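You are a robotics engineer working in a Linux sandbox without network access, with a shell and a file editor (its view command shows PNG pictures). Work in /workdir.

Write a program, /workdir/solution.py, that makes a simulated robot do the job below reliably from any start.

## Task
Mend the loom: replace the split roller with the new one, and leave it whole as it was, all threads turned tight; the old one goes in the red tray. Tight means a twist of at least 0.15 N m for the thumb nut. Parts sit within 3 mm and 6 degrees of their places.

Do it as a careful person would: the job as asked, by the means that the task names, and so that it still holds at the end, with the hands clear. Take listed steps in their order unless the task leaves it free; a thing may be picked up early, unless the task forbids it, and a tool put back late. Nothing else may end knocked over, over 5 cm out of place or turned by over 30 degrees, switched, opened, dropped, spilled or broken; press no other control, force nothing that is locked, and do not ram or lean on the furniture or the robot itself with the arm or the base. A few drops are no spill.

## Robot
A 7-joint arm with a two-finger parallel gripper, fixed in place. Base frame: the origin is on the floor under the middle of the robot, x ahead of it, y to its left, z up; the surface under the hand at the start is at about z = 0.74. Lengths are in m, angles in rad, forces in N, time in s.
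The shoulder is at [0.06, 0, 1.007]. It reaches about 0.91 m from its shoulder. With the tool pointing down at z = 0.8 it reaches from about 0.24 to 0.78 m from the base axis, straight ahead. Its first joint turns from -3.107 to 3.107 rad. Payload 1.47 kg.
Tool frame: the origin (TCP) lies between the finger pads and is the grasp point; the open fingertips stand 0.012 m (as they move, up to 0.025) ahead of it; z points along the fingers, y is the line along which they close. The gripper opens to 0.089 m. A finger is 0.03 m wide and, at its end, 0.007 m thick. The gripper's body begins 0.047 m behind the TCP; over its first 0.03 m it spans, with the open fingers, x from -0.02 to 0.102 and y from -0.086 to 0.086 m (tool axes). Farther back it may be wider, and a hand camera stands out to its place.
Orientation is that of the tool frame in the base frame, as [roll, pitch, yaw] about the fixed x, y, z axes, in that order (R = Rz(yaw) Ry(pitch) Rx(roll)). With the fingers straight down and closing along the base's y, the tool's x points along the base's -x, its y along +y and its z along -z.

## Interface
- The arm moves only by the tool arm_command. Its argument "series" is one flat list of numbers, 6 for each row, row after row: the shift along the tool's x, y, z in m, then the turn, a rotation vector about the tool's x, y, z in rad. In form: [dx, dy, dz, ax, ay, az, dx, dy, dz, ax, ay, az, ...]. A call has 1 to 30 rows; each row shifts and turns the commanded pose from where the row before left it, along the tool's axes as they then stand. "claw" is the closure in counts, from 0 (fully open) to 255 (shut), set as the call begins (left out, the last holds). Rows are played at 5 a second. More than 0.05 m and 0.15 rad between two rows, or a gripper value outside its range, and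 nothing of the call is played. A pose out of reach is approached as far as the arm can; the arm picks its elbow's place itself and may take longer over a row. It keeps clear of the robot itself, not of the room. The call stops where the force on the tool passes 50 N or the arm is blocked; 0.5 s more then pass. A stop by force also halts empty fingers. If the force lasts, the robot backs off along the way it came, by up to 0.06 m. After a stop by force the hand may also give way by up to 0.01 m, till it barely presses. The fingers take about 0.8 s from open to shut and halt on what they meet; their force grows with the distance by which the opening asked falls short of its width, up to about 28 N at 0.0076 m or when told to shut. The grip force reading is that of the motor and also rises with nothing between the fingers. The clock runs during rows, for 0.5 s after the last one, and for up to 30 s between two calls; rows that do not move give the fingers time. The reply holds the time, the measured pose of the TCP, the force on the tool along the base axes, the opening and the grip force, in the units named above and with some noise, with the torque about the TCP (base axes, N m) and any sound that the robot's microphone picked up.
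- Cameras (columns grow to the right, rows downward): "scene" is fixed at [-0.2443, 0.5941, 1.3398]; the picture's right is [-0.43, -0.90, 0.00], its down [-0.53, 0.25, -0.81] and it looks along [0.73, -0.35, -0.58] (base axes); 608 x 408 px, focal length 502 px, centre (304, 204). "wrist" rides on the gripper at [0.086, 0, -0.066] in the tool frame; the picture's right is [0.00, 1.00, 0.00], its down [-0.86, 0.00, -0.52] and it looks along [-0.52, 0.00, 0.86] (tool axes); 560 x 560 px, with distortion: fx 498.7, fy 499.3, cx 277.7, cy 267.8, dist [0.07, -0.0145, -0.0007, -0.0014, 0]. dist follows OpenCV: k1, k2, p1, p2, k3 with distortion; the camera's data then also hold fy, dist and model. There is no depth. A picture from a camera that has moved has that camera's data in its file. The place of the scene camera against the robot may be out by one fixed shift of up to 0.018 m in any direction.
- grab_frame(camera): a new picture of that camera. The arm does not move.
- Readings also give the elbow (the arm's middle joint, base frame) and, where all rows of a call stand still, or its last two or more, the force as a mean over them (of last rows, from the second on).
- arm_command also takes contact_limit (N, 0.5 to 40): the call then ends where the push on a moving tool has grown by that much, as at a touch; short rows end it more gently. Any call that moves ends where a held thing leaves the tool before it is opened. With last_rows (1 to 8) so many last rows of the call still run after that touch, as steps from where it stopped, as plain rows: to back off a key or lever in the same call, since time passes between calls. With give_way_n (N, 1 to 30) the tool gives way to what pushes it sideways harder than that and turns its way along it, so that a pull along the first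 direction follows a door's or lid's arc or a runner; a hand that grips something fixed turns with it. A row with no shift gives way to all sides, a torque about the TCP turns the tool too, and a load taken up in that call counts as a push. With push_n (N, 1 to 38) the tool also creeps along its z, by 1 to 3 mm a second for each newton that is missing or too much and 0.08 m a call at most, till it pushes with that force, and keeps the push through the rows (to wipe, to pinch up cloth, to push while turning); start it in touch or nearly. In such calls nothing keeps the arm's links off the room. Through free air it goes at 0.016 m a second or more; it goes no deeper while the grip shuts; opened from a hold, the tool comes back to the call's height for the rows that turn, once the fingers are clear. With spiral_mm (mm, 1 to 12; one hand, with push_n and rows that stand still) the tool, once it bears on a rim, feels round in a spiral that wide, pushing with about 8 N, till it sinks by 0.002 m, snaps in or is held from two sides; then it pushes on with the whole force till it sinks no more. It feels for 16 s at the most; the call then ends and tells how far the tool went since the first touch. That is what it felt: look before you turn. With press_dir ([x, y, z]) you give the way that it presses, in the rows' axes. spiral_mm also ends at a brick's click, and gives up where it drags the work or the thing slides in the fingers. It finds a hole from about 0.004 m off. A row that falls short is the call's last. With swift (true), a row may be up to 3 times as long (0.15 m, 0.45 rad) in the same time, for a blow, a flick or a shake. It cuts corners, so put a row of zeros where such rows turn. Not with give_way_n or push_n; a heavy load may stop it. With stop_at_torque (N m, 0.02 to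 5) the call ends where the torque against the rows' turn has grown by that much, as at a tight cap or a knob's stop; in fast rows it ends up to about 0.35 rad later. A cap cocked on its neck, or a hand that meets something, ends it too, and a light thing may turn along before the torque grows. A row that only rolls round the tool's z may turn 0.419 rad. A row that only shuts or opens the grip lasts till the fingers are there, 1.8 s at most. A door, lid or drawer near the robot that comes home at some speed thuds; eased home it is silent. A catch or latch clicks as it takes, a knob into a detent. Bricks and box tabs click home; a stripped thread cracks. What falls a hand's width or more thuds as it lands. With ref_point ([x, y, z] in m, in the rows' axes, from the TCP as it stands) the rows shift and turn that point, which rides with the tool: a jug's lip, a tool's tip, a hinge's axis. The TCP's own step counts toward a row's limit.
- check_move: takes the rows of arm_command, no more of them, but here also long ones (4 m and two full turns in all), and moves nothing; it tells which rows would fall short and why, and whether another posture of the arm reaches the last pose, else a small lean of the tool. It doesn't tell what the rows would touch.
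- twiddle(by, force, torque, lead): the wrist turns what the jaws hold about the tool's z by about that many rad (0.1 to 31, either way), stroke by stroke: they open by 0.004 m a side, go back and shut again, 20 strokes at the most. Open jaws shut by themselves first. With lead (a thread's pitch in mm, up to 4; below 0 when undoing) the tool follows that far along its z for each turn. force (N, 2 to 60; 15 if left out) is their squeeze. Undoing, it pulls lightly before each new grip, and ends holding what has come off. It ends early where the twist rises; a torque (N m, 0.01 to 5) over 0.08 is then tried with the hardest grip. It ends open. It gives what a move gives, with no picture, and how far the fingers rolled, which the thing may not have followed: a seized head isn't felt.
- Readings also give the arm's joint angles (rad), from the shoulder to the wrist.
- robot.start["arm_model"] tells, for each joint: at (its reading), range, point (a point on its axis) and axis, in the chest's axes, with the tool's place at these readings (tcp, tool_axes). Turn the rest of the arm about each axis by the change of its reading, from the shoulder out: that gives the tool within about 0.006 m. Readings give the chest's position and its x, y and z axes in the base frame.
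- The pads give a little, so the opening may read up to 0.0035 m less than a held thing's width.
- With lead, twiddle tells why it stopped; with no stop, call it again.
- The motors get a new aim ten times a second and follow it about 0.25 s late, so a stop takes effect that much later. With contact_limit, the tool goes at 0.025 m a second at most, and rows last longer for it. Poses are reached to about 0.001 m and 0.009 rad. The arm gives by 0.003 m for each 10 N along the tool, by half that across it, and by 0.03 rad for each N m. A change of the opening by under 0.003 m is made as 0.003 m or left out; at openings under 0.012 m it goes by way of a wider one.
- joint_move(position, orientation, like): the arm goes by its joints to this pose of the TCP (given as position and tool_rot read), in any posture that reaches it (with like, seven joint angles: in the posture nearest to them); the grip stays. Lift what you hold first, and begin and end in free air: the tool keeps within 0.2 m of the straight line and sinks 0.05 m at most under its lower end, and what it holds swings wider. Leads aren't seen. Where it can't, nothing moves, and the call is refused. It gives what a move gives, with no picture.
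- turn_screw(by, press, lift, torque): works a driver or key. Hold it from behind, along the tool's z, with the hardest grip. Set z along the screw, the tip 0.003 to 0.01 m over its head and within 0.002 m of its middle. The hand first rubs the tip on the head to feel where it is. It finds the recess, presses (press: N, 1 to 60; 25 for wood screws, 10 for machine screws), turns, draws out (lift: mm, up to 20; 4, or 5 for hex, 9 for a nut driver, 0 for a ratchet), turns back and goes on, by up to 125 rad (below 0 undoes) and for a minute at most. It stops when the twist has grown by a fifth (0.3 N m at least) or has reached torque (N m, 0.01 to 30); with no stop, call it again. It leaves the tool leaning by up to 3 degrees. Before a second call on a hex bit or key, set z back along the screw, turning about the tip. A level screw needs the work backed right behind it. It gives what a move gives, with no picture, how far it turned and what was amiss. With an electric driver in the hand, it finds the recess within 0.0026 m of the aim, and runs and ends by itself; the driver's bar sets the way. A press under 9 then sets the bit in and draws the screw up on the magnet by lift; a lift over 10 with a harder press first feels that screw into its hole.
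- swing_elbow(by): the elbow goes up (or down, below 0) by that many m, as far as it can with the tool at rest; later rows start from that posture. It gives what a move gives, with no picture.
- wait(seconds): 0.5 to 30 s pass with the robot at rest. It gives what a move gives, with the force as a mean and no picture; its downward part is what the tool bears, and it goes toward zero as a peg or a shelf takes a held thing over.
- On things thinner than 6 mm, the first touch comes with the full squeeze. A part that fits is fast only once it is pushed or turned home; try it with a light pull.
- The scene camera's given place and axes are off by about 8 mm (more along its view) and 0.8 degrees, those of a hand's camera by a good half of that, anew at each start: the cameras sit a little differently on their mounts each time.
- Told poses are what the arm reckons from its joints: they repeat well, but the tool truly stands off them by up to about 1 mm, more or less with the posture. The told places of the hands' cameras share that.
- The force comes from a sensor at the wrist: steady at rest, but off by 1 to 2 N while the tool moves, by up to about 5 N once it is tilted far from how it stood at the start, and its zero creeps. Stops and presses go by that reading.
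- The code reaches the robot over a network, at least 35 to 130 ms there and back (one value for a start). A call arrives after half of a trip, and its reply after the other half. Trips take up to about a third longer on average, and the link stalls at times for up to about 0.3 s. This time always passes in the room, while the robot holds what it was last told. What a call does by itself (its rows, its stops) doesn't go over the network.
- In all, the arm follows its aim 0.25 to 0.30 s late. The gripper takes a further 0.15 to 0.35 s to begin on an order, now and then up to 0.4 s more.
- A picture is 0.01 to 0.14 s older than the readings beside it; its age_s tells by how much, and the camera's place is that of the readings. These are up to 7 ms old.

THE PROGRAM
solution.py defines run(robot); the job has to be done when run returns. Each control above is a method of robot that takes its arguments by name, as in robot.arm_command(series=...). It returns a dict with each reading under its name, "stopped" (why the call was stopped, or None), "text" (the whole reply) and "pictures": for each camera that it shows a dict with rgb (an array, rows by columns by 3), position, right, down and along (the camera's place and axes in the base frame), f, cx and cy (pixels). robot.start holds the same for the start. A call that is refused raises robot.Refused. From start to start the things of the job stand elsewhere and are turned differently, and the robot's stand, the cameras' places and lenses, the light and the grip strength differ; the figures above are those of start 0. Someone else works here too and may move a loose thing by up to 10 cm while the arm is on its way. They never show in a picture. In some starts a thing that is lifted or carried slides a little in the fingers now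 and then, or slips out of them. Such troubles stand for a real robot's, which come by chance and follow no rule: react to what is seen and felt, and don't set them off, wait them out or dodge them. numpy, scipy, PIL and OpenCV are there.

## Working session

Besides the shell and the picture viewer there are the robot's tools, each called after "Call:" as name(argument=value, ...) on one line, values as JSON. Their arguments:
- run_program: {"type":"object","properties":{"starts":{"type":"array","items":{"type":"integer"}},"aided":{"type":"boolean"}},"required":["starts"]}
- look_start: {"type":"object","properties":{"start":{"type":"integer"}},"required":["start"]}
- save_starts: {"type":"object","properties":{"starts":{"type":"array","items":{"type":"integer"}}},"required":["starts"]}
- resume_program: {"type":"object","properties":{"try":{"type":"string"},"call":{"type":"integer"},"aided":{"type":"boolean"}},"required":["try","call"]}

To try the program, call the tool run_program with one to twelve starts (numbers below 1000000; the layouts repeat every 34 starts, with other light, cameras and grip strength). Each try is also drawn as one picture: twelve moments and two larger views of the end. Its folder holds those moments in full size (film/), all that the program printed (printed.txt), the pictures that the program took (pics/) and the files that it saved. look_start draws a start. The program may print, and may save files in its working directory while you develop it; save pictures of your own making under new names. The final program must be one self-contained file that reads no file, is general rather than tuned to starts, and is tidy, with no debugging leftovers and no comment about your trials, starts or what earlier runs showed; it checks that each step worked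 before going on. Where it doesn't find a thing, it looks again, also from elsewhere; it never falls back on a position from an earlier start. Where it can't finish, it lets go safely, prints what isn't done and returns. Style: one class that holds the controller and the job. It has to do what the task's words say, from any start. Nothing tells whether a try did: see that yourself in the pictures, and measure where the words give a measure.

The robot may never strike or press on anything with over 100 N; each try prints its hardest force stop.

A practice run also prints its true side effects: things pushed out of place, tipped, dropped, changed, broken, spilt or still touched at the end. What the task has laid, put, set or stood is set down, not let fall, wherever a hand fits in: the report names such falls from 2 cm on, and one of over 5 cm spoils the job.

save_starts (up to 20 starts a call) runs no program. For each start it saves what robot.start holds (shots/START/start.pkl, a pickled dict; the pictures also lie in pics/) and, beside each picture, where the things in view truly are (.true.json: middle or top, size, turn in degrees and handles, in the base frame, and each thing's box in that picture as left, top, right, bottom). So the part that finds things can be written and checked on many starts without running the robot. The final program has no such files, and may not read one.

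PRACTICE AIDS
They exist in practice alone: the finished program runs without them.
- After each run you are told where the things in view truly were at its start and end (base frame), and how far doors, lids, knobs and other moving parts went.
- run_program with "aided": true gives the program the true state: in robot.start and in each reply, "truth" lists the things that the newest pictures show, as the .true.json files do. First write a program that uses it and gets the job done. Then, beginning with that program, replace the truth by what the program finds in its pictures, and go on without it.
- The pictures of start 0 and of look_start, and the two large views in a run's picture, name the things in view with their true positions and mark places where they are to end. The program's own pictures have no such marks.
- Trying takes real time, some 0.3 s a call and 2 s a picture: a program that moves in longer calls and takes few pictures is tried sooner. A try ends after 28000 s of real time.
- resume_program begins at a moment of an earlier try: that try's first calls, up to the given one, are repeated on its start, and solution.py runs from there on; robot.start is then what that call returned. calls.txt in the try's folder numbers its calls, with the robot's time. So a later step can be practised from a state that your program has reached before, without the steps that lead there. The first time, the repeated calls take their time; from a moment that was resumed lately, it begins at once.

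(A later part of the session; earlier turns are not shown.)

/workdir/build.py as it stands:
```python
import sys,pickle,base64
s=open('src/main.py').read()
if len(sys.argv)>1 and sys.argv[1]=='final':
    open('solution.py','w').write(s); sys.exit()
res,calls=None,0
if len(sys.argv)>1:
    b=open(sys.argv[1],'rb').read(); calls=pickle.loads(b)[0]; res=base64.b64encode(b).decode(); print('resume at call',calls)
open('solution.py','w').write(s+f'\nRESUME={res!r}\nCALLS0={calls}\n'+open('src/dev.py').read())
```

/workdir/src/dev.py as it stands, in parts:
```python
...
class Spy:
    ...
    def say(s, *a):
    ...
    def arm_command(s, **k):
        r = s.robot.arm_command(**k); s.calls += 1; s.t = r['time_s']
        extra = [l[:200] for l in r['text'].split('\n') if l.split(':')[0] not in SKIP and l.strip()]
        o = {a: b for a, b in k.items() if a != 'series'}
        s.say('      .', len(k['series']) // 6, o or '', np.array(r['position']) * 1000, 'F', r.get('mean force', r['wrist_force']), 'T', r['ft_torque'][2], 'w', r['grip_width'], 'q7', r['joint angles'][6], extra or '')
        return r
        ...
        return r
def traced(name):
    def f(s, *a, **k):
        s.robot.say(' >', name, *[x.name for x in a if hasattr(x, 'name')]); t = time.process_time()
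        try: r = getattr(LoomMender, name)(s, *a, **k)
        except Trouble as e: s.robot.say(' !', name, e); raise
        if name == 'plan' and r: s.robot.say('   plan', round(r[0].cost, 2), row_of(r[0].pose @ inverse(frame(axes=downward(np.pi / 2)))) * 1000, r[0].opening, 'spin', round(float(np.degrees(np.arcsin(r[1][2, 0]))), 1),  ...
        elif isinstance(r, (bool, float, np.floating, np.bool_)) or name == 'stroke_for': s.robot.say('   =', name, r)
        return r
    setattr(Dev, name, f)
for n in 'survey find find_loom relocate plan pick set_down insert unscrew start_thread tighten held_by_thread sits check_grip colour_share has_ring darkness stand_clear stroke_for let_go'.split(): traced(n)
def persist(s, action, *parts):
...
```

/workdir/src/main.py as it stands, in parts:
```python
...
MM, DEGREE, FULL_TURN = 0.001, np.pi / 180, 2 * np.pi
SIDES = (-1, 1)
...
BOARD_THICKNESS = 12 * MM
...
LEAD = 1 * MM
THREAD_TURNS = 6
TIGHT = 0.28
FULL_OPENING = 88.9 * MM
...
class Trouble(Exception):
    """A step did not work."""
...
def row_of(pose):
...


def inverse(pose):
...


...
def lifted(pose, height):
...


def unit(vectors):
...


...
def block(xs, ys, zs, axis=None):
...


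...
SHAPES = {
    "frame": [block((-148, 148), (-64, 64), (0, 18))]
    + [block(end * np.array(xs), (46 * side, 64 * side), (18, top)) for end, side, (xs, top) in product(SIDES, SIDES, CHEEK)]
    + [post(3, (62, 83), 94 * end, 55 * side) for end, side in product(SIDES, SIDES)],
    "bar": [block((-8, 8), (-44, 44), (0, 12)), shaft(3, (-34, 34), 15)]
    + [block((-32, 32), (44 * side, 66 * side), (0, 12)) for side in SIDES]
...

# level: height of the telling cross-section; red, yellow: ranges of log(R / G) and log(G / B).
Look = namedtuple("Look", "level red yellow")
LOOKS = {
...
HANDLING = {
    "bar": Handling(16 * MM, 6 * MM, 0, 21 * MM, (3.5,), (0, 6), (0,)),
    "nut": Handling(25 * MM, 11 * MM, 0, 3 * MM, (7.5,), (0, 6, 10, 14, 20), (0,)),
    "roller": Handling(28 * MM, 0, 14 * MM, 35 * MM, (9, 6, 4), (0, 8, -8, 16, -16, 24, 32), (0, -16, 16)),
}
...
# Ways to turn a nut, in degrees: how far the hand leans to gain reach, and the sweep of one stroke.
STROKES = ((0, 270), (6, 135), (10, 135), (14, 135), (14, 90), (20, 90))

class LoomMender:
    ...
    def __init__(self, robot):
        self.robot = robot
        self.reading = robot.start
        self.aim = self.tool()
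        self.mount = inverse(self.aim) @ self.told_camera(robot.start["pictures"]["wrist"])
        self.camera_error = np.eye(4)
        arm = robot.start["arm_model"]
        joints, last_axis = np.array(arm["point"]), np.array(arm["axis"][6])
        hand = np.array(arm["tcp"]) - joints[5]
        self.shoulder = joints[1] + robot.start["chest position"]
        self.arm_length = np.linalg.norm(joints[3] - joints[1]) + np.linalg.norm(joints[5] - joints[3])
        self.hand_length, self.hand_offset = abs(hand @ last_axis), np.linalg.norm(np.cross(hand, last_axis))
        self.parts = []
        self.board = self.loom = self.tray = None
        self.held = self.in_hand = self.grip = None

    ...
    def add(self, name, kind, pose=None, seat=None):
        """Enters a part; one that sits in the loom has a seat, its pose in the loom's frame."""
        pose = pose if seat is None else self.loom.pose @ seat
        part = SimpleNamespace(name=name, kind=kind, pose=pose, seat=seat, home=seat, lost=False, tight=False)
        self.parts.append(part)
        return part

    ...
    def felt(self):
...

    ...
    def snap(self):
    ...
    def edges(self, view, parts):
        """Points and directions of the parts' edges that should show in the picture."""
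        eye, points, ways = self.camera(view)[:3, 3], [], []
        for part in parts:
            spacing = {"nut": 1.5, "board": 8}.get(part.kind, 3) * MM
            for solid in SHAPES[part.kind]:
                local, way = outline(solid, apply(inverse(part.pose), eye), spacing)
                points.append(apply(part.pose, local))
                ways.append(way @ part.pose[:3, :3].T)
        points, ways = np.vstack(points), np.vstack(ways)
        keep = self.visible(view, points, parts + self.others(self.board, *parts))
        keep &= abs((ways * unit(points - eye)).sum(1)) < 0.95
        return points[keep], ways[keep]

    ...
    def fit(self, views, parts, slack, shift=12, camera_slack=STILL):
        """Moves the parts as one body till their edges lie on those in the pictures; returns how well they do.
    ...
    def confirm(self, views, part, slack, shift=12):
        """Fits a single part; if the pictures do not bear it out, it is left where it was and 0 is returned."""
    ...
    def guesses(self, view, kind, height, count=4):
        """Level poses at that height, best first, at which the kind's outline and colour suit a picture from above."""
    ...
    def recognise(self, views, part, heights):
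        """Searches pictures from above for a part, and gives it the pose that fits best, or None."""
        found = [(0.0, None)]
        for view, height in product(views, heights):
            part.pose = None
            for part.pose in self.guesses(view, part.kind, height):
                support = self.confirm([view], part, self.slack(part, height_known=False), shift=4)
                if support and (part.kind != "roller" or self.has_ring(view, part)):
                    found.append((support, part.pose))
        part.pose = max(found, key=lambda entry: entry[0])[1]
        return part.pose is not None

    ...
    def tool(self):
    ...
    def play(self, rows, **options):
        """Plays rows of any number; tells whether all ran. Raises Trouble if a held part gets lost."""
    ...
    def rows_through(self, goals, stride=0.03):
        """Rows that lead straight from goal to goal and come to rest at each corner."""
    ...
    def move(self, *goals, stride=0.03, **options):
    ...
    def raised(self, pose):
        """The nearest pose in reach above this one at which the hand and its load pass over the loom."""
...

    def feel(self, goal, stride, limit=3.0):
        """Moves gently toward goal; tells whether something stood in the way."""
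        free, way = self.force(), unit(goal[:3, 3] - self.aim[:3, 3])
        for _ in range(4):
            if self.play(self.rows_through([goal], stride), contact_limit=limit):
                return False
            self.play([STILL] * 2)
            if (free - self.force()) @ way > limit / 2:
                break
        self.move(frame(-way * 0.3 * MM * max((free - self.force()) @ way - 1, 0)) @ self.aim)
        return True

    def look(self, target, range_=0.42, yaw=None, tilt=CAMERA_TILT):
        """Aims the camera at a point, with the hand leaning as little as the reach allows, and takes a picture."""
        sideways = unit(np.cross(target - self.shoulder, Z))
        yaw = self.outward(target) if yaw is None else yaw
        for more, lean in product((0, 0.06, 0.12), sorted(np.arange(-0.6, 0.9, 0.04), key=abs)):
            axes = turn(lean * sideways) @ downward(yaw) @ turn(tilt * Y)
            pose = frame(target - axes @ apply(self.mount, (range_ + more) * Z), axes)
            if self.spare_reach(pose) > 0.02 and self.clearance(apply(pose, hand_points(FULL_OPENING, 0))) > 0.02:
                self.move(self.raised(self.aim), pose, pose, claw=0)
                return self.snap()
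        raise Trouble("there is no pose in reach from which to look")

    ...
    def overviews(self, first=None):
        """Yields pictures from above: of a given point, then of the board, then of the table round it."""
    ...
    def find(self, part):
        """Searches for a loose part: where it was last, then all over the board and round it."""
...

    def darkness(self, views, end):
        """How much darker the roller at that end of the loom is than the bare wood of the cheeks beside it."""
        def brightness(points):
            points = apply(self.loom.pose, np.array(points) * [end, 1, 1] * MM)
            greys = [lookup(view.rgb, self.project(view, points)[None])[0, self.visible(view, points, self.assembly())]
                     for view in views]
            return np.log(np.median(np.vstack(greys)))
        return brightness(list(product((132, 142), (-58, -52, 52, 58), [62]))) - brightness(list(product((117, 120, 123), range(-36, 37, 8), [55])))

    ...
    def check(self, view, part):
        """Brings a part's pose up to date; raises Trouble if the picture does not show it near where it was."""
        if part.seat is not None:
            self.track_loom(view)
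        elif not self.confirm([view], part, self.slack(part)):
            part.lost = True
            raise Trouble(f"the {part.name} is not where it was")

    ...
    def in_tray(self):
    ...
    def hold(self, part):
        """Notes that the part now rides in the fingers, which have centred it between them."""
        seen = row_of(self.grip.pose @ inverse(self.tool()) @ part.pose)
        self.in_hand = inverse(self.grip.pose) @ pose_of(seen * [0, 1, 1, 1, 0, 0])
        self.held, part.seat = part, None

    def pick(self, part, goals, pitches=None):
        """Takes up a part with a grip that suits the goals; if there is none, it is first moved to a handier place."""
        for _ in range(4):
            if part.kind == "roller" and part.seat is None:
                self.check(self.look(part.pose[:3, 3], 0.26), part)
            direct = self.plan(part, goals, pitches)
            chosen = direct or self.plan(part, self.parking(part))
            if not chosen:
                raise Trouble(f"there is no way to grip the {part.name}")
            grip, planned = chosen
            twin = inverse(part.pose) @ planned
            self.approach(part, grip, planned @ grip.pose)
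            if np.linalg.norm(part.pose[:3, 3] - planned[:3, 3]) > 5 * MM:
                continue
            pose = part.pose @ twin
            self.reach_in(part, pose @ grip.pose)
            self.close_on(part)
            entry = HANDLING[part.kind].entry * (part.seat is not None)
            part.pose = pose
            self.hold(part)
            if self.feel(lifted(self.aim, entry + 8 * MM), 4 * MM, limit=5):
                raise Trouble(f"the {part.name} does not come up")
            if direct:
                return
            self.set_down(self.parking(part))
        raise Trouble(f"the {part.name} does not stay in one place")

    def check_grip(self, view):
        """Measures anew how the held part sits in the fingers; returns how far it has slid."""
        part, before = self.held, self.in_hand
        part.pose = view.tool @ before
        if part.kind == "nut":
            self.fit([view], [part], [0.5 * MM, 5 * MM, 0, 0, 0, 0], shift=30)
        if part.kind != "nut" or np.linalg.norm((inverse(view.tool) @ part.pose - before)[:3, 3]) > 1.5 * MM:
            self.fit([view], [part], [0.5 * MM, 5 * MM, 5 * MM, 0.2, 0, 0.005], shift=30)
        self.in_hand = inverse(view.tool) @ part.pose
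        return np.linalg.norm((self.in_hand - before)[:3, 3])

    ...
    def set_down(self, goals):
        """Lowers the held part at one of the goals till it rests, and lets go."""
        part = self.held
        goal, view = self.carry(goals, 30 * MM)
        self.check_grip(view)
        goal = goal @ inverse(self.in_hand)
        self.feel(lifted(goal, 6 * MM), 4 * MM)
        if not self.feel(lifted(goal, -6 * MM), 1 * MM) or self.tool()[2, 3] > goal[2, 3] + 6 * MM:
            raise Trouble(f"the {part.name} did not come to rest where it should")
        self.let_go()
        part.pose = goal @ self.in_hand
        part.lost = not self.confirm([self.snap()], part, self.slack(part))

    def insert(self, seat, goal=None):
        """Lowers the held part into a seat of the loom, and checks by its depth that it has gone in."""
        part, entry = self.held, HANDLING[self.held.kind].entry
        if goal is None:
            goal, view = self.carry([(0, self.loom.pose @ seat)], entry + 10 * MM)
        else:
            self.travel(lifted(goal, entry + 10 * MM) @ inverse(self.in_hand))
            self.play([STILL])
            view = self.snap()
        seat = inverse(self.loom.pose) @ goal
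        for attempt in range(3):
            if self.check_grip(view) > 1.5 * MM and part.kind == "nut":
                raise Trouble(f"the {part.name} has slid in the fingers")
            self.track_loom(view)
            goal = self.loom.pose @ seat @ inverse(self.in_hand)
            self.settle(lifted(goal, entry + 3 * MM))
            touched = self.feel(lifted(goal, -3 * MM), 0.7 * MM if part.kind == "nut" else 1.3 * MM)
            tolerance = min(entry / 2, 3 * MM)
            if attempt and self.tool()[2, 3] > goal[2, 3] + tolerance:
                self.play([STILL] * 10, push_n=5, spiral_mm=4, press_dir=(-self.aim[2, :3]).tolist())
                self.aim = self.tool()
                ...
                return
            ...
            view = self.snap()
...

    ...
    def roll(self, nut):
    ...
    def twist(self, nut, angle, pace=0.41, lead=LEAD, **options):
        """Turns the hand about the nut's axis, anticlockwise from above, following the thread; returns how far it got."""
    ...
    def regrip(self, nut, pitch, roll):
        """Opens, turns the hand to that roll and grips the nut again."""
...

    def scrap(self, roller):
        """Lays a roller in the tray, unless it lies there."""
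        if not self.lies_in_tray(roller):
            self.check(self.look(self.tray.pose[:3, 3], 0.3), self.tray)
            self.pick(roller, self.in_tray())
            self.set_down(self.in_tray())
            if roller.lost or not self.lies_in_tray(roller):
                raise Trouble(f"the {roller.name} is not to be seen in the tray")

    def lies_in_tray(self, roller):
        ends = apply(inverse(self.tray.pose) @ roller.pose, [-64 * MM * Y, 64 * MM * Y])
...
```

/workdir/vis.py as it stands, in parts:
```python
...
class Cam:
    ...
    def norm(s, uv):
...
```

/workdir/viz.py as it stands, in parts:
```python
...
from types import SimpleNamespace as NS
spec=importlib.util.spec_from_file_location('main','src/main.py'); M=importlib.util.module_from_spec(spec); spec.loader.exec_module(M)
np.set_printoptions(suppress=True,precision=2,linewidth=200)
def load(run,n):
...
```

View /workdir/o.png

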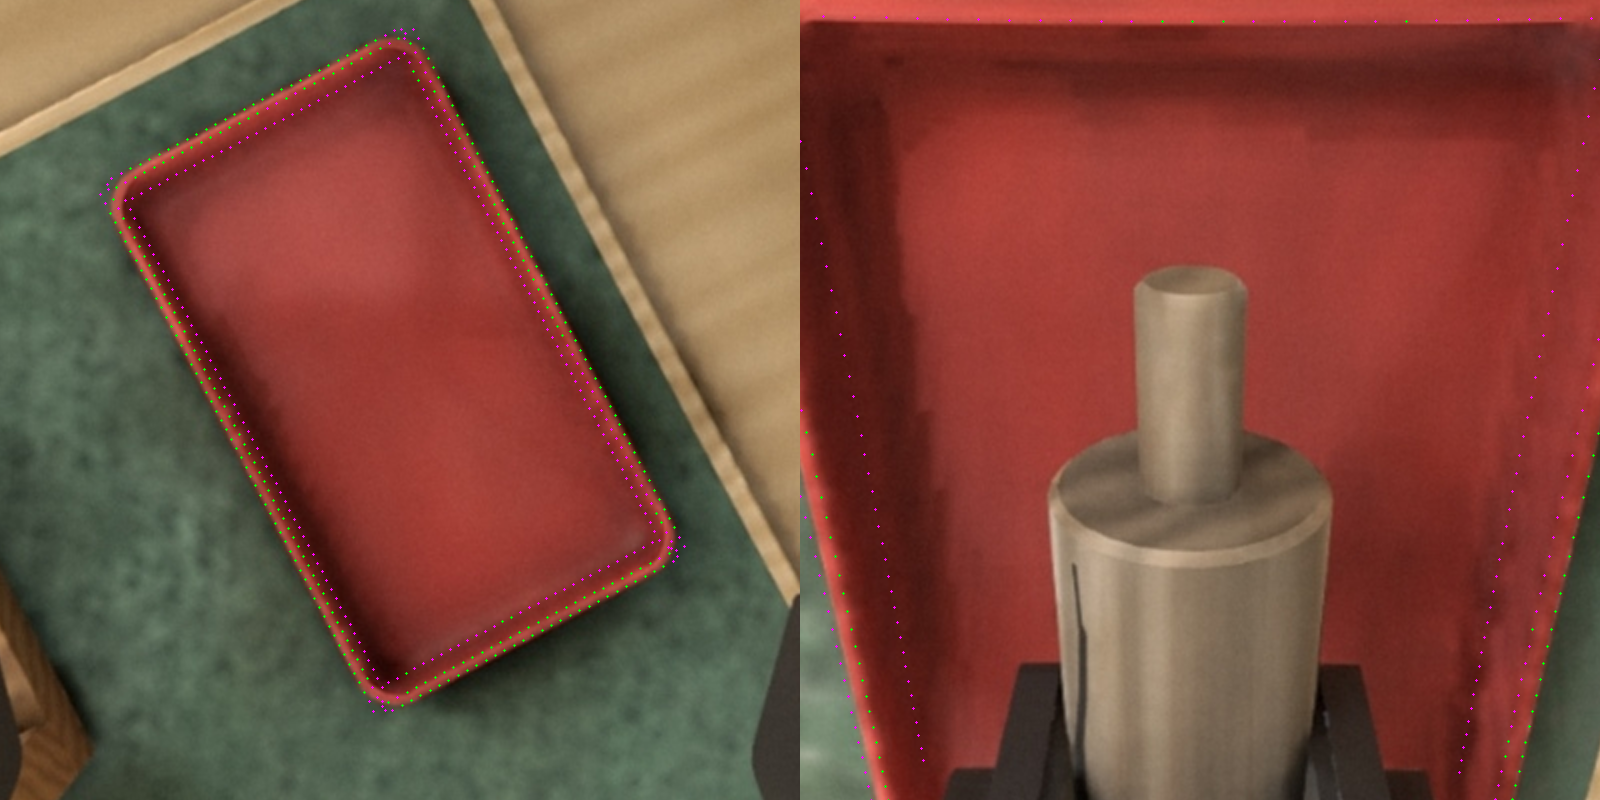

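```bash
cd /workdir && cp src/main.py src/main_v1.py && cat > ed.py <<'EOF'
import re
class Ed:
    def __init__(s,p='src/main.py'): s.p=p; s.t=open(p).read()
    def rep(s,a,b,n=1):
        assert s.t.count(a)==n,(s.t.count(a),a); s.t=s.t.replace(a,b)
    def fn(s,name,new):
        m=re.search(r'\n    def '+name+r'\(.*?(?=\n\n    def |\n\n    # ---|\n\n\n)',s.t,re.S); assert m,name
        s.t=s.t[:m.start()]+('\n'+new.strip('\n') if new.strip() else '')+s.t[m.end()+(0 if new.strip() else 1):]
    def save(s): compile(s.t,s.p,'exec'); open(s.p,'w').write(s.t)
EOF
python - <<'EOF'
from ed import Ed
e=Ed()
e.rep('TIGHT = 0.28','TIGHT = 0.23')
e.rep('STROKES = ((0, 270),','STROKES = ((0, 240),')
e.rep('''
# level: height of the telling''','''# The tray is smoothly rounded: only the straight stretches of its rim show as edges.
OUTLINES = {**SHAPES, "tray": [block((47 * side, 50 * side), (-77, 77), (21, 22)) for side in SIDES]
            + [block((-42, 42), (82 * side, 85 * side), (21, 22)) for side in SIDES]}

# level: height of the telling''')
e.rep('''            for solid in SHAPES[part.kind]:
                local, way = outline''','''            for solid in OUTLINES[part.kind]:
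                local, way = outline''')
e.rep('self.slack(part, height_known=False)','self.slack(part)',2)
e.fn('slack','''
    def slack(self, part):
        """How far a part that lies loose may be off; only a roller lies askew, on a batten or over the board's edge."""
        askew = part.kind == "roller"
        return [8 * MM, 8 * MM, (6 if askew else 0.2) * MM, 0.1 * askew, 0, 0.1 * (part.kind != "nut")]
''')
e.fn('feel','''
    def feel(self, goal, stride, limit=3.0):
        """Moves gently toward goal; tells whether something stood in the way, so that a second try got no farther."""
        way = unit(goal[:3, 3] - self.aim[:3, 3])
        for _ in range(5):
            before = self.tool()
            if self.play(self.rows_through([goal], stride), contact_limit=limit):
                return False
            if (self.tool() - before)[:3, 3] @ way < 0.4 * MM:
                break
        return True
''')
e.rep('''self.move(self.raised(self.aim), pose, pose, claw=0)''','''self.move(self.raised(self.aim), pose, pose, claw=255 if self.held else 0)''')
e.fn('check_grip','''
    def seen_in_hand(self, view):
        """The held part's pose in the tool's frame, as the picture shows it."""
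        part = self.held
        part.pose = view.tool @ self.in_hand
        self.fit([view], [part], [0.5 * MM, 5 * MM, 5 * MM, 0.2, 0, 0.005], shift=30)
        return inverse(view.tool) @ part.pose

    def check_grip(self, view):
        """Measures anew how the held part sits in the fingers; a nut, which they mostly hide, must not have slid."""
        seen = self.seen_in_hand(view)
        if self.held.kind != "nut":
            self.in_hand = seen
        elif np.any(abs(row_of(inverse(self.first_seen) @ seen)) > [1 * MM, 1 * MM, 1.5 * MM, 0.06, 1, 1]):
            raise Trouble("the thumb nut has slid in the fingers")
''')
e.rep('''        self.held, part.seat = part, None
''','''        self.held, part.seat = part, None
        if part.kind == "nut":
            self.first_seen = self.seen_in_hand(self.snap())
''')
e.rep('self.held = self.in_hand = self.grip = None','self.held = self.in_hand = self.first_seen = self.grip = None')
e.rep('''        self.check_grip(view)
        goal = goal @ inverse(self.in_hand)
''','''        self.in_hand = self.seen_in_hand(view)
        goal = goal @ inverse(self.in_hand)
''')
e.rep('''            if self.check_grip(view) > 1.5 * MM and part.kind == "nut":
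                raise Trouble(f"the {part.name} has slid in the fingers")
''','''            self.check_grip(view)
''')
e.rep('touched = self.feel(lifted(goal, -3 * MM)','touched = self.feel(lifted(goal, -6 * MM)')
e.rep('if not self.feel(lifted(goal, -6 * MM), 1 * MM) or','if not self.feel(lifted(goal, -9 * MM), 1 * MM) or')
e.fn('tighten','''
    def nip(self, nut):
        """Turns on in small steps for as long as the nut resists; tells whether it has taken the full twist."""
        twists = []
        while len(twists) < 3 or (twists[-1] > 0.06 and len(twists) < 10):
            self.twist(nut, -0.045)
            twists.append(self.reading["ft_torque"][2] - self.no_torque)
            if twists[-1] > TIGHT + 0.03 or (len(twists) > 1 and min(twists[-2:]) > TIGHT):
                return True
        return np.median(twists[-4:]) > 0.8 * TIGHT

    def tighten(self, nut, pitch, sweep):
        """Runs the gripped nut down, briskly while it is far from its seat, and nips it up."""
        for _ in range(80):
            left = self.roll(nut) + sweep / 2
            if left < 0.15:
                self.regrip(nut, pitch, sweep / 2)
                left = sweep
            to_seat = (nut.seat[2, 3] - nut.home[2, 3]) / LEAD * FULL_TURN - 1.5
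            if to_seat > 0.5:
                self.twist(nut, -min(left, to_seat), stop_at_torque=0.12)
            else:
                self.twist(nut, -left, pace=0.1, stop_at_torque=0.12)
            if self.reading["stopped"] and self.nip(nut):
                return
        raise Trouble("the thumb nut does not get tight")
''')
e.fn('scrap','''
    def scrap(self, roller):
        """Lays a roller in the tray, unless it lies there."""
        if not self.lies_in_tray(roller):
            self.pick(roller, self.in_tray())
            self.spot(self.tray)
            self.set_down(self.in_tray())
            if roller.lost or not self.lies_in_tray(roller):
                raise Trouble(f"the {roller.name} is not to be seen in the tray")
''')
e.rep('''    def darkness(self''','''    def spot(self, part):
        """Brings a loose part's pose up to date by a look from above, and searches for it if it has gone."""
        if not self.confirm([self.look(part.pose[:3, 3], 0.26)], part, self.slack(part)):
            self.find(part)

    def darkness(self''')
e.rep('self.check(self.look(part.pose[:3, 3], 0.26), part)','self.spot(part)')
e.rep(', lost=False, tight=False)',', lost=False)')
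e.save()
d=Ed('src/dev.py')
d.rep("sits check_grip colour_share","sits colour_share")
d.rep("def traced(name):","""    def seen_in_hand(s, view):
        r = super().seen_in_hand(view)
        s.robot.say('    in hand vs aim', row_of(inverse(s.in_hand) @ r) * 1000, 'vs first', row_of(inverse(s.first_seen) @ r) * 1000 if s.held.kind == 'nut' and s.first_seen is not None else '')
        return r
def traced(name):""")
d.rep("extra = [l[:200] for","extra = [l[:60] for")
d.rep("stroke_for let_go'","stroke_for let_go nip'")
d.save()
EOF
python - <<'EOF'
from viz import *
for n in (17,18,19,20):
    m,v=load('014_start0',n)
    if m.tray.pose is None: m.tray.pose=load('014_start0',20)[0].tray.pose
    m.tray.pose[2,3]=m.felt()
    print(m.confirm([v],m.tray,m.slack(m.tray)),m.tray.pose[:3,3]*1000)
    m.tray.pose=None
    print([round(m.confirm([v],m.tray,m.slack(m.tray),4),2) for m.tray.pose in m.guesses(v,'tray',m.felt())])
EOF
python build.py
```

```text
0.7745091057324286 [643.06 178.13 752.47]
[np.float64(0.77), np.float64(0.55), np.float64(0.53), 0.0]
0.770738928584685 [643.1  178.02 752.51]
[np.float64(0.77), np.float64(0.54), np.float64(0.52), 0.0]
0.7510887667943625 [643.37 178.25 752.45]
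[np.float64(0.75), np.float64(0.56), np.float64(0.49), 0.0]
0.779116705615117 [643.05 178.13 752.5 ]
[np.float64(0.78), np.float64(0.55), np.float64(0.51), 0.0]
```

```bash
cd /workdir && python - <<'EOF'
from ed import Ed
e=Ed()
e.fn('spot','')
e.rep('self.spot(self.tray)','self.find(self.tray)')
e.rep('self.spot(part)','self.find(part)')
e.rep('yield self.look(first, 0.36)','yield self.look(first, 0.28)')
e.fn('find','''
    def find(self, part):
        """Searches for a loose part: where it was last, then all over the board and round it."""
        last = None if part.pose is None else np.r_[part.pose[:2, 3], self.felt()]
        rest = HANDLING[part.kind].rest if part.kind in HANDLING else 0
        heights = [self.felt() + rest + step for step in (0, -BOARD_THICKNESS, 18 * MM)]
        part.pose, part.lost = None, True
        for number, view in enumerate(self.overviews(last)):
            if self.recognise([view], part, heights[:1]) or self.recognise([view], part, heights[1:]):
                in_plain_sight = number == 0 and last is not None and np.linalg.norm(part.pose[:3, 3] - last) < 50 * MM
                if in_plain_sight or self.confirm([self.look(part.pose[:3, 3], 0.28)], part, self.slack(part)):
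                    part.lost = False
                    return
                part.pose = None
        raise Trouble(f"the {part.name} is not to be found")
''')
e.save()
EOF
python build.py; cat > lg.sh <<'EOF'
#!/bin/bash
# lg.sh RUN FROM TO : log lines between two calls
awk -F'[][ ]' -v a=$2 -v b=$3 '$2>=a && $2<=b' runs/$1/log.txt | grep -v "colour_share\|> sits\|> plan\|> stroke_for\|> has_ring\|> darkness\|> held_by\|> nip" | sed "s/stopped in row \([0-9]*\): \(.\{12\}\).*/STOP \1 \2/; s/contact_limit/cl/; s/stop_at_torque/sat/; s/  */ /g" | cut -c1-${4:-170}
EOF
chmod +x lg.sh
```

```text
(no output)
```

Call:
run_program(starts=[1,7,8,10,17,18,22,25,29,30], aided=true)

```text
start 1: the program ran to its end; ended at 781 s after 475 calls; force stops 0; side effects: none; picture: runs/015_start1/film.png
truly, at the start (base frame, m): roller middle [0.399, 0.499, 0.793], turned 45.0 degrees; spring bar middle [0.418, 0.48, 0.823], turned -45.0 degrees; roller middle [0.25, 0.523, 0.766], turned 86.0 degrees; spring bar middle [0.551, 0.347, 0.823], turned -45.0 degrees; thumb nut middle [0.379, 0.441, 0.834], turned -45.0 degrees; thumb nut middle [0.457, 0.519, 0.834], turned -45.0 degrees; thumb nut middle [0.512, 0.308, 0.834], turned -45.0 degrees; thumb nut middle [0.59, 0.386, 0.834], turned -45.0 degrees; split roller middle [0.569, 0.329, 0.793], turned 45.0 degrees; scrap tray top [0.679, 0.212, 0.756], turned -45.0 degrees
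truly, at the end (base frame, m): roller middle [0.358, 0.507, 0.793], turned 41.0 degrees; spring bar middle [0.376, 0.487, 0.823], turned -49.0 degrees; roller middle [0.516, 0.326, 0.793], turned 41.0 degrees; spring bar middle [0.5, 0.345, 0.823], turned -49.0 degrees; thumb nut middle [0.334, 0.451, 0.834], turned -68.0 degrees; thumb nut middle [0.417, 0.523, 0.834], turned -71.0 degrees; thumb nut middle [0.458, 0.31, 0.834], turned 158.0 degrees; thumb nut middle [0.541, 0.382, 0.834], turned 98.0 degrees; split roller middle [0.678, 0.212, 0.77], turned 45.0 degrees; scrap tray top [0.679, 0.212, 0.756], turned -45.0 degrees; red tray middle [0.679, 0.212, 0.763], turned -45.0 degrees; green project board middle [0.474, 0.375, 0.748], turned -45.0 degrees; loom frame middle [0.438, 0.417, 0.793], turned -49.0 degrees
Trying again: the thumb nut slipped out of the fingers.
Trying again: the fingers did not close on the thumb nut.
Trying again: the loom is not where it was.
The loom is mended.

start 7: the program ran to its end; ended at 721 s after 416 calls; force stops 0; side effects: none; picture: runs/015_start7/film.png
truly, at the start (base frame, m): roller middle [0.364, 0.605, 0.793], turned 45.0 degrees; spring bar middle [0.383, 0.586, 0.823], turned -45.0 degrees; roller middle [0.307, 0.711, 0.766], turned 116.0 degrees; spring bar middle [0.515, 0.453, 0.823], turned -45.0 degrees; thumb nut middle [0.344, 0.547, 0.834], turned -45.0 degrees; thumb nut middle [0.421, 0.625, 0.834], turned -45.0 degrees; thumb nut middle [0.477, 0.414, 0.834], turned -45.0 degrees; thumb nut middle [0.554, 0.492, 0.834], turned -45.0 degrees; split roller middle [0.534, 0.435, 0.793], turned 45.0 degrees; scrap tray top [0.643, 0.318, 0.756], turned -45.0 degrees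; red tray middle [0.643, 0.318, 0.763], turned -45.0 degrees
truly, at the end (base frame, m): roller middle [0.363, 0.606, 0.793], turned 45.0 degrees; spring bar middle [0.381, 0.588, 0.823], turned -45.0 degrees; roller middle [0.532, 0.436, 0.793], turned 45.0 degrees; spring bar middle [0.514, 0.453, 0.823], turned -45.0 degrees; thumb nut middle [0.342, 0.549, 0.834], turned -45.0 degrees; thumb nut middle [0.42, 0.627, 0.834], turned -45.0 degrees; thumb nut middle [0.457, 0.327, 0.762], turned 148.0 degrees; thumb nut middle [0.553, 0.494, 0.834], turned 165.0 degrees; split roller middle [0.641, 0.318, 0.77], turned 45.0 degrees; scrap tray top [0.643, 0.318, 0.756], turned -45.0 degrees; green project board middle [0.438, 0.481, 0.748], turned -45.0 degrees; loom frame middle [0.447, 0.521, 0.793], turned -45.0 degrees; red tray middle [0.643, 0.318, 0.763], turned -45.0 degrees; leaflet middle [0.654, 0.706, 0.873], turned -31.0 degrees
Trying again: the thumb nut slipped out of the fingers.
Trying again: the thumb nut has slid in the fingers.
Trying again: the loom is not where it was.
Trying again: the thumb nut has slid in the fingers.
Trying again: the thumb nut slipped out of the fingers.
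Trying again: the thumb nut is not where it was.
Trying again: the thumb nut is not where it was.
Stopped: the thumb nut is not where it was. Not done: screw on the near thumb nut; tighten a thumb nut at the other end; tighten a thumb nut at the other end; check the result.

start 8: the program ran to its end; ended at 717 s after 426 calls; force stops 0; side effects: none; picture: runs/015_start8/film.png
truly, at the start (base frame, m): roller middle [0.435, 0.463, 0.793], turned 45.0 degrees; spring bar middle [0.453, 0.445, 0.823], turned -45.0 degrees; roller middle [0.295, 0.626, 0.763], turned 132.0 degrees; spring bar middle [0.586, 0.312, 0.823], turned -45.0 degrees; thumb nut middle [0.414, 0.406, 0.834], turned -45.0 degrees; thumb nut middle [0.492, 0.484, 0.834], turned -45.0 degrees; thumb nut middle [0.547, 0.273, 0.834], turned -45.0 degrees; thumb nut middle [0.625, 0.351, 0.834], turned -45.0 degrees; split roller middle [0.604, 0.294, 0.793], turned 45.0 degrees; scrap tray top [0.714, 0.177, 0.756], turned -45.0 degrees
truly, at the end (base frame, m): roller middle [0.434, 0.463, 0.793], turned 45.0 degrees; spring bar middle [0.453, 0.445, 0.823], turned -45.0 degrees; roller middle [0.605, 0.294, 0.793], turned 45.0 degrees; spring bar middle [0.586, 0.311, 0.823], turned -45.0 degrees; thumb nut middle [0.414, 0.406, 0.834], turned -68.0 degrees; thumb nut middle [0.492, 0.484, 0.834], turned -67.0 degrees; thumb nut middle [0.547, 0.273, 0.834], turned -76.0 degrees; thumb nut middle [0.625, 0.351, 0.834], turned 162.0 degrees; split roller middle [0.714, 0.178, 0.77], turned 45.0 degrees; scrap tray top [0.714, 0.177, 0.756], turned -45.0 degrees; red tray middle [0.714, 0.177, 0.763], turned -45.0 degrees; loom frame middle [0.52, 0.378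, 0.793], turned -45.0 degrees; green project board middle [0.509, 0.339, 0.748], turned -45.0 degrees; leaflet middle [0.839, 0.505, 0.873], turned -36.0 degrees
Trying again: the loom is not where it was.
The loom is mended.

start 10: the program ran to its end; ended at 769 s after 437 calls; force stops 0; side effects: none; picture: runs/015_start10/film.png
truly, at the start (base frame, m): roller middle [0.328, 0.499, 0.793], turned 45.0 degrees; spring bar middle [0.347, 0.48, 0.823], turned -45.0 degrees; roller middle [0.299, 0.614, 0.766], turned 23.0 degrees; spring bar middle [0.48, 0.347, 0.823], turned -45.0 degrees; thumb nut middle [0.308, 0.441, 0.834], turned -45.0 degrees; thumb nut middle [0.386, 0.519, 0.834], turned -45.0 degrees; thumb nut middle [0.441, 0.308, 0.834], turned -45.0 degrees; thumb nut middle [0.519, 0.386, 0.834], turned -45.0 degrees; split roller middle [0.498, 0.329, 0.793], turned 45.0 degrees; scrap tray top [0.608, 0.212, 0.756], turned -45.0 degrees; loom frame middle [0.414, 0.414, 0.793], turned -45.0 degrees; green project board middle [0.403, 0.375, 0.748], turned -45.0 degrees
truly, at the end (base frame, m): roller middle [0.33, 0.496, 0.793], turned 45.0 degrees; spring bar middle [0.349, 0.477, 0.823], turned -45.0 degrees; roller middle [0.5, 0.325, 0.793], turned -135.0 degrees; spring bar middle [0.482, 0.343, 0.823], turned -45.0 degrees; thumb nut middle [0.31, 0.438, 0.834], turned -66.0 degrees; thumb nut middle [0.388, 0.516, 0.834], turned -68.0 degrees; thumb nut middle [0.443, 0.305, 0.834], turned -36.0 degrees; thumb nut middle [0.521, 0.383, 0.834], turned 160.0 degrees; split roller middle [0.609, 0.211, 0.77], turned 45.0 degrees; scrap tray top [0.608, 0.212, 0.756], turned -45.0 degrees; red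 tray middle [0.608, 0.212, 0.763], turned -45.0 degrees; loom frame middle [0.415, 0.411, 0.793], turned -45.0 degrees; green project board middle [0.403, 0.375, 0.748], turned -45.0 degrees; leaflet middle [0.662, 0.557, 0.873], turned -44.0 degrees
The loom is mended.

start 17: the program ran to its end; ended at 1008 s after 636 calls; force stops 0; side effects: none; picture: runs/015_start17/film.png
truly, at the start (base frame, m): roller middle [0.399, 0.569, 0.793], turned 45.0 degrees; spring bar middle [0.418, 0.551, 0.823], turned -45.0 degrees; roller middle [0.299, 0.701, 0.766], turned -174.0 degrees; spring bar middle [0.551, 0.418, 0.823], turned -45.0 degrees; thumb nut middle [0.379, 0.512, 0.834], turned -45.0 degrees; thumb nut middle [0.457, 0.59, 0.834], turned -45.0 degrees; thumb nut middle [0.512, 0.379, 0.834], turned -45.0 degrees; thumb nut middle [0.59, 0.457, 0.834], turned -45.0 degrees; split roller middle [0.569, 0.4, 0.793], turned 45.0 degrees; scrap tray top [0.679, 0.283, 0.756], turned -45.0 degrees; loom frame middle [0.484, 0.484, 0.793], turned -45.0 degrees; green project board middle [0.474, 0.445, 0.748], turned -45.0 degrees
truly, at the end (base frame, m): roller middle [0.398, 0.569, 0.793], turned 44.0 degrees; spring bar middle [0.416, 0.551, 0.823], turned -46.0 degrees; roller middle [0.566, 0.397, 0.793], turned -136.0 degrees; spring bar middle [0.547, 0.416, 0.823], turned -46.0 degrees; thumb nut middle [0.456, 0.589, 0.834], turned -64.0 degrees; split roller middle [0.679, 0.282, 0.77], turned 45.0 degrees; scrap tray top [0.679, 0.283, 0.756], turned -45.0 degrees; red tray middle [0.679, 0.283, 0.763], turned -45.0 degrees; green project board middle [0.474, 0.446, 0.748], turned -45.0 degrees; loom frame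 middle [0.482, 0.483, 0.793], turned -46.0 degrees
Trying again: the thumb nut has slid in the fingers.
Trying again: the thumb nut has slid in the fingers.
Trying again: the thumb nut has slid in the fingers.
Trying again: the thumb nut slipped out of the fingers.
Trying again: the thumb nut has slid in the fingers.
Trying again: the thumb nut has slid in the fingers.
Trying again: the thumb nut has slid in the fingers.
Trying again: the thumb nut slipped out of the fingers.
Trying again: the thumb nut has slid in the fingers.
The loom is mended.

start 18: the program ran to its end; ended at 752 s after 455 calls; force stops 0; side effects: none; picture: runs/015_start18/film.png
truly, at the start (base frame, m): roller middle [0.364, 0.605, 0.793], turned 45.0 degrees; spring bar middle [0.383, 0.586, 0.823], turned -45.0 degrees; roller middle [0.302, 0.759, 0.766], turned 114.0 degrees; spring bar middle [0.515, 0.453, 0.823], turned -45.0 degrees; thumb nut middle [0.344, 0.547, 0.834], turned -45.0 degrees; thumb nut middle [0.421, 0.625, 0.834], turned -45.0 degrees; thumb nut middle [0.477, 0.414, 0.834], turned -45.0 degrees; thumb nut middle [0.554, 0.492, 0.834], turned -45.0 degrees; split roller middle [0.534, 0.435, 0.793], turned 45.0 degrees; scrap tray top [0.643, 0.318, 0.756], turned -45.0 degrees
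truly, at the end (base frame, m): roller middle [0.366, 0.606, 0.793], turned 45.0 degrees; spring bar middle [0.385, 0.587, 0.823], turned -45.0 degrees; roller middle [0.537, 0.438, 0.793], turned 45.0 degrees; spring bar middle [0.518, 0.454, 0.823], turned -45.0 degrees; thumb nut middle [0.346, 0.548, 0.834], turned -67.0 degrees; thumb nut middle [0.423, 0.626, 0.834], turned -67.0 degrees; thumb nut middle [0.479, 0.416, 0.834], turned 133.0 degrees; thumb nut middle [0.557, 0.494, 0.834], turned 164.0 degrees; split roller middle [0.644, 0.319, 0.77], turned 45.0 degrees; scrap tray top [0.644, 0.318, 0.756], turned -45.0 degrees; red tray middle [0.644, 0.318, 0.763], turned -45.0 degrees; green project board middle [0.439, 0.481, 0.748], turned -45.0 degrees; loom frame middle [0.451, 0.521, 0.793], turned -45.0 degrees; leaflet middle [0.695, 0.683, 0.873], turned -42.0 degrees
Trying again: the spring bar slipped out of the fingers.
Trying again: the spring bar slipped out of the fingers.
The loom is mended.

start 22: the program ran to its end; ended at 923 s after 489 calls; force stops 0; side effects: none; picture: runs/015_start22/film.png
truly, at the start (base frame, m): roller middle [0.435, 0.534, 0.793], turned 45.0 degrees; spring bar middle [0.453, 0.515, 0.823], turned -45.0 degrees; roller middle [0.281, 0.657, 0.766], turned -79.0 degrees; spring bar middle [0.586, 0.383, 0.823], turned -45.0 degrees; thumb nut middle [0.414, 0.477, 0.834], turned -45.0 degrees; thumb nut middle [0.492, 0.554, 0.834], turned -45.0 degrees; thumb nut middle [0.547, 0.344, 0.834], turned -45.0 degrees; thumb nut middle [0.625, 0.421, 0.834], turned -45.0 degrees; split roller middle [0.604, 0.364, 0.793], turned 45.0 degrees; scrap tray top [0.714, 0.247, 0.756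], turned -45.0 degrees
truly, at the end (base frame, m): roller middle [0.434, 0.535, 0.793], turned 44.0 degrees; spring bar middle [0.452, 0.517, 0.823], turned -46.0 degrees; roller middle [0.601, 0.363, 0.793], turned -136.0 degrees; spring bar middle [0.584, 0.382, 0.823], turned -46.0 degrees; thumb nut middle [0.413, 0.478, 0.834], turned -46.0 degrees; thumb nut middle [0.492, 0.555, 0.834], turned -46.0 degrees; thumb nut middle [0.507, 0.27, 0.762], turned 93.0 degrees; thumb nut middle [0.623, 0.421, 0.834], turned -27.0 degrees; split roller middle [0.713, 0.248, 0.77], turned 45.0 degrees; scrap tray top [0.714, 0.248, 0.756], turned -45.0 degrees; green project board middle [0.509, 0.41, 0.748], turned -45.0 degrees; loom frame middle [0.518, 0.449, 0.793], turned -46.0 degrees; red tray middle [0.714, 0.248, 0.763], turned -45.0 degrees; leaflet middle [0.822, 0.565, 0.873], turned -57.0 degrees
Trying again: the thumb nut slipped out of the fingers.
Trying again: the spring bar slipped out of the fingers.
Trying again: the thumb nut is not where it was.
Trying again: the thumb nut is not where it was.
Trying again: the thumb nut is not where it was.
Trying again: the thumb nut is not where it was.
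Trying again: the thumb nut is not where it was.
Trying again: the thumb nut is not where it was.
Stopped: the thumb nut is not where it was. Not done: screw on the near thumb nut; tighten a thumb nut at the other end; tighten a thumb nut at the other end; check the result.

start 25: the program ran to its end; ended at 872 s after 534 calls; force stops 0; side effects: none; picture: runs/015_start25/film.png
truly, at the start (base frame, m): roller middle [0.364, 0.463, 0.793], turned 45.0 degrees; spring bar middle [0.383, 0.445, 0.823], turned -45.0 degrees; roller middle [0.552, 0.557, 0.754], turned -43.0 degrees; spring bar middle [0.515, 0.312, 0.823], turned -45.0 degrees; thumb nut middle [0.344, 0.406, 0.834], turned -45.0 degrees; thumb nut middle [0.421, 0.484, 0.834], turned -45.0 degrees; thumb nut middle [0.477, 0.273, 0.834], turned -45.0 degrees; thumb nut middle [0.554, 0.351, 0.834], turned -45.0 degrees; split roller middle [0.534, 0.293, 0.793], turned 45.0 degrees; scrap tray top [0.643, 0.177, 0.756], turned -45.0 degrees; red tray middle [0.643, 0.177, 0.763], turned -45.0 degrees
truly, at the end (base frame, m): roller middle [0.366, 0.46, 0.793], turned 44.0 degrees; spring bar middle [0.384, 0.442, 0.823], turned -46.0 degrees; roller middle [0.533, 0.288, 0.793], turned -136.0 degrees; spring bar middle [0.515, 0.306, 0.823], turned -46.0 degrees; thumb nut middle [0.345, 0.403, 0.834], turned -66.0 degrees; thumb nut middle [0.423, 0.48, 0.834], turned -65.0 degrees; thumb nut middle [0.476, 0.269, 0.834], turned -161.0 degrees; thumb nut middle [0.555, 0.346, 0.834], turned 156.0 degrees; split roller middle [0.643, 0.176, 0.77], turned 45.0 degrees; scrap tray top [0.644, 0.177, 0.756], turned -45.0 degrees; red tray middle [0.644,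 0.177, 0.763], turned -45.0 degrees; loom frame middle [0.45, 0.375, 0.793], turned -46.0 degrees; green project board middle [0.438, 0.339, 0.748], turned -45.0 degrees; leaflet middle [0.705, 0.557, 0.873], turned -48.0 degrees
Trying again: the new roller slipped out of the fingers.
Trying again: the thumb nut has slid in the fingers.
Trying again: the thumb nut has slid in the fingers.
Trying again: the thumb nut has slid in the fingers.
The loom is mended.

start 29: the program ran to its end; ended at 966 s after 528 calls; force stops 0; side effects: none; picture: runs/015_start29/film.png
truly, at the start (base frame, m): roller middle [0.505, 0.463, 0.793], turned 45.0 degrees; spring bar middle [0.524, 0.445, 0.823], turned -45.0 degrees; roller middle [0.345, 0.577, 0.766], turned 61.0 degrees; spring bar middle [0.657, 0.312, 0.823], turned -45.0 degrees; thumb nut middle [0.485, 0.406, 0.834], turned -45.0 degrees; thumb nut middle [0.563, 0.484, 0.834], turned -45.0 degrees; thumb nut middle [0.618, 0.273, 0.834], turned -45.0 degrees; thumb nut middle [0.696, 0.351, 0.834], turned -45.0 degrees; split roller middle [0.675, 0.294, 0.793], turned 45.0 degrees; scrap tray top [0.785, 0.177, 0.756], turned -45.0 degrees
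truly, at the end (base frame, m): roller middle [0.498, 0.457, 0.793], turned 36.0 degrees; spring bar middle [0.513, 0.436, 0.823], turned -54.0 degrees; roller middle [0.639, 0.263, 0.793], turned 36.0 degrees; spring bar middle [0.624, 0.282, 0.823], turned -54.0 degrees; thumb nut middle [0.469, 0.403, 0.834], turned -78.0 degrees; thumb nut middle [0.558, 0.468, 0.834], turned -75.0 degrees; thumb nut middle [0.669, 0.316, 0.834], turned 44.0 degrees; split roller middle [0.785, 0.176, 0.77], turned 45.0 degrees; scrap tray top [0.785, 0.177, 0.756], turned -45.0 degrees; red tray middle [0.785, 0.177, 0.763], turned -45.0 degrees; loom frame middle [0.569, 0.36, 0.793], turned -54.0 degrees; green project board middle [0.58, 0.34, 0.748], turned -45.0 degrees; leaflet middle [0.837, 0.509, 0.873], turned -41.0 degrees
Trying again: the new roller is not where it was.
Trying again: the fingers did not close on the thumb nut.
Trying again: the loom is not where it was.
The loom is mended.

start 30: the program ran to its end; ended at 312 s after 176 calls; force stops 0; side effects: none; picture: runs/015_start30/film.png
truly, at the start (base frame, m): roller middle [0.364, 0.605, 0.793], turned 45.0 degrees; spring bar middle [0.383, 0.586, 0.823], turned -45.0 degrees; roller middle [0.288, 0.548, 0.766], turned -45.0 degrees; spring bar middle [0.515, 0.453, 0.823], turned -45.0 degrees; thumb nut middle [0.344, 0.547, 0.834], turned -45.0 degrees; thumb nut middle [0.421, 0.625, 0.834], turned -45.0 degrees; thumb nut middle [0.477, 0.414, 0.834], turned -45.0 degrees; thumb nut middle [0.554, 0.492, 0.834], turned -45.0 degrees; split roller middle [0.534, 0.435, 0.793], turned 45.0 degrees; scrap tray top [0.643, 0.318, 0.756], turned -45.0 degrees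; red tray middle [0.643, 0.318, 0.763], turned -45.0 degrees; green project board middle [0.438, 0.481, 0.748], turned -45.0 degrees; loom frame middle [0.449, 0.52, 0.793], turned -45.0 degrees
truly, at the end (base frame, m): roller middle [0.364, 0.604, 0.793], turned 45.0 degrees; spring bar middle [0.383, 0.586, 0.823], turned -45.0 degrees; roller middle [0.288, 0.548, 0.766], turned -45.0 degrees; spring bar middle [0.517, 0.453, 0.823], turned -45.0 degrees; thumb nut middle [0.344, 0.547, 0.834], turned -45.0 degrees; thumb nut middle [0.422, 0.625, 0.834], turned -45.0 degrees; thumb nut middle [0.394, 0.383, 0.76], turned 129.0 degrees; thumb nut middle [0.467, 0.312, 0.76], turned 38.0 degrees; split roller middle [0.534, 0.435, 0.793], turned 45.0 degrees; red tray middle [0.644, 0.318, 0.763], turned -45.0 degrees; green project board middle [0.438, 0.481, 0.748], turned -45.0 degrees; loom frame middle [0.45, 0.519, 0.793], turned -45.0 degrees
Trying again: there is no way to grip the spring bar.
Trying again: there is no way to grip the spring bar.
Trying again: there is no way to grip the spring bar.
Trying again: there is no way to grip the spring bar.
Trying again: there is no way to grip the spring bar.
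Trying again: there is no way to grip the spring bar.
Stopped: there is no way to grip the spring bar. Not done: take off the spring bar; lay the split roller in the tray; put in the new roller; put back the spring bar; screw on the far thumb nut; screw on the near thumb nut; tighten a thumb nut at the other end; tighten a thumb nut at the other end; check the result.
```

```bash
cd /workdir; for s in 1 7 8 17 22 25 29; do echo "== $s"; grep " ! " runs/015_start$s/log.txt | awk '!s[$1]++' | cut -c1-90; done
```

```text
== 1
[143 273s]  ! set_down the thumb nut slipped out of the fingers
[310 549s]  ! tighten the fingers did not close on the thumb nut
== 7
[79 162s]  ! set_down the thumb nut slipped out of the fingers
[323 578s]  ! insert the thumb nut has slid in the fingers
[350 616s]  ! insert the loom is not where it was
[374 660s]  ! insert the thumb nut has slid in the fingers
[395 689s]  ! insert the thumb nut slipped out of the fingers
[403 701s]  ! pick the thumb nut is not where it was
[413 718s]  ! pick the thumb nut is not where it was
== 8
== 17
[249 441s]  ! insert the thumb nut has slid in the fingers
[271 469s]  ! insert the thumb nut has slid in the fingers
[293 498s]  ! insert the thumb nut has slid in the fingers
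[313 523s]  ! insert the thumb nut slipped out of the fingers
[334 551s]  ! insert the thumb nut has slid in the fingers
[451 731s]  ! insert the thumb nut has slid in the fingers
[474 766s]  ! insert the thumb nut has slid in the fingers
[494 795s]  ! insert the thumb nut slipped out of the fingers
[511 822s]  ! insert the thumb nut has slid in the fingers
== 22
[74 154s]  ! set_down the thumb nut slipped out of the fingers
[208 427s]  ! set_down the spring bar slipped out of the fingers
[414 805s]  ! pick the thumb nut is not where it was
[446 849s]  ! pick the thumb nut is not where it was
[456 865s]  ! pick the thumb nut is not where it was
[466 883s]  ! pick the thumb nut is not where it was
[476 901s]  ! pick the thumb nut is not where it was
[486 919s]  ! pick the thumb nut is not where it was
== 25
[213 382s]  ! insert the new roller slipped out of the fingers
[273 482s]  ! insert the thumb nut has slid in the fingers
[296 518s]  ! insert the thumb nut has slid in the fingers
[324 557s]  ! insert the thumb nut has slid in the fingers
== 29
[223 453s]  ! pick the new roller is not where it was
[459 877s]  ! tighten the fingers did not close on the thumb nut
```

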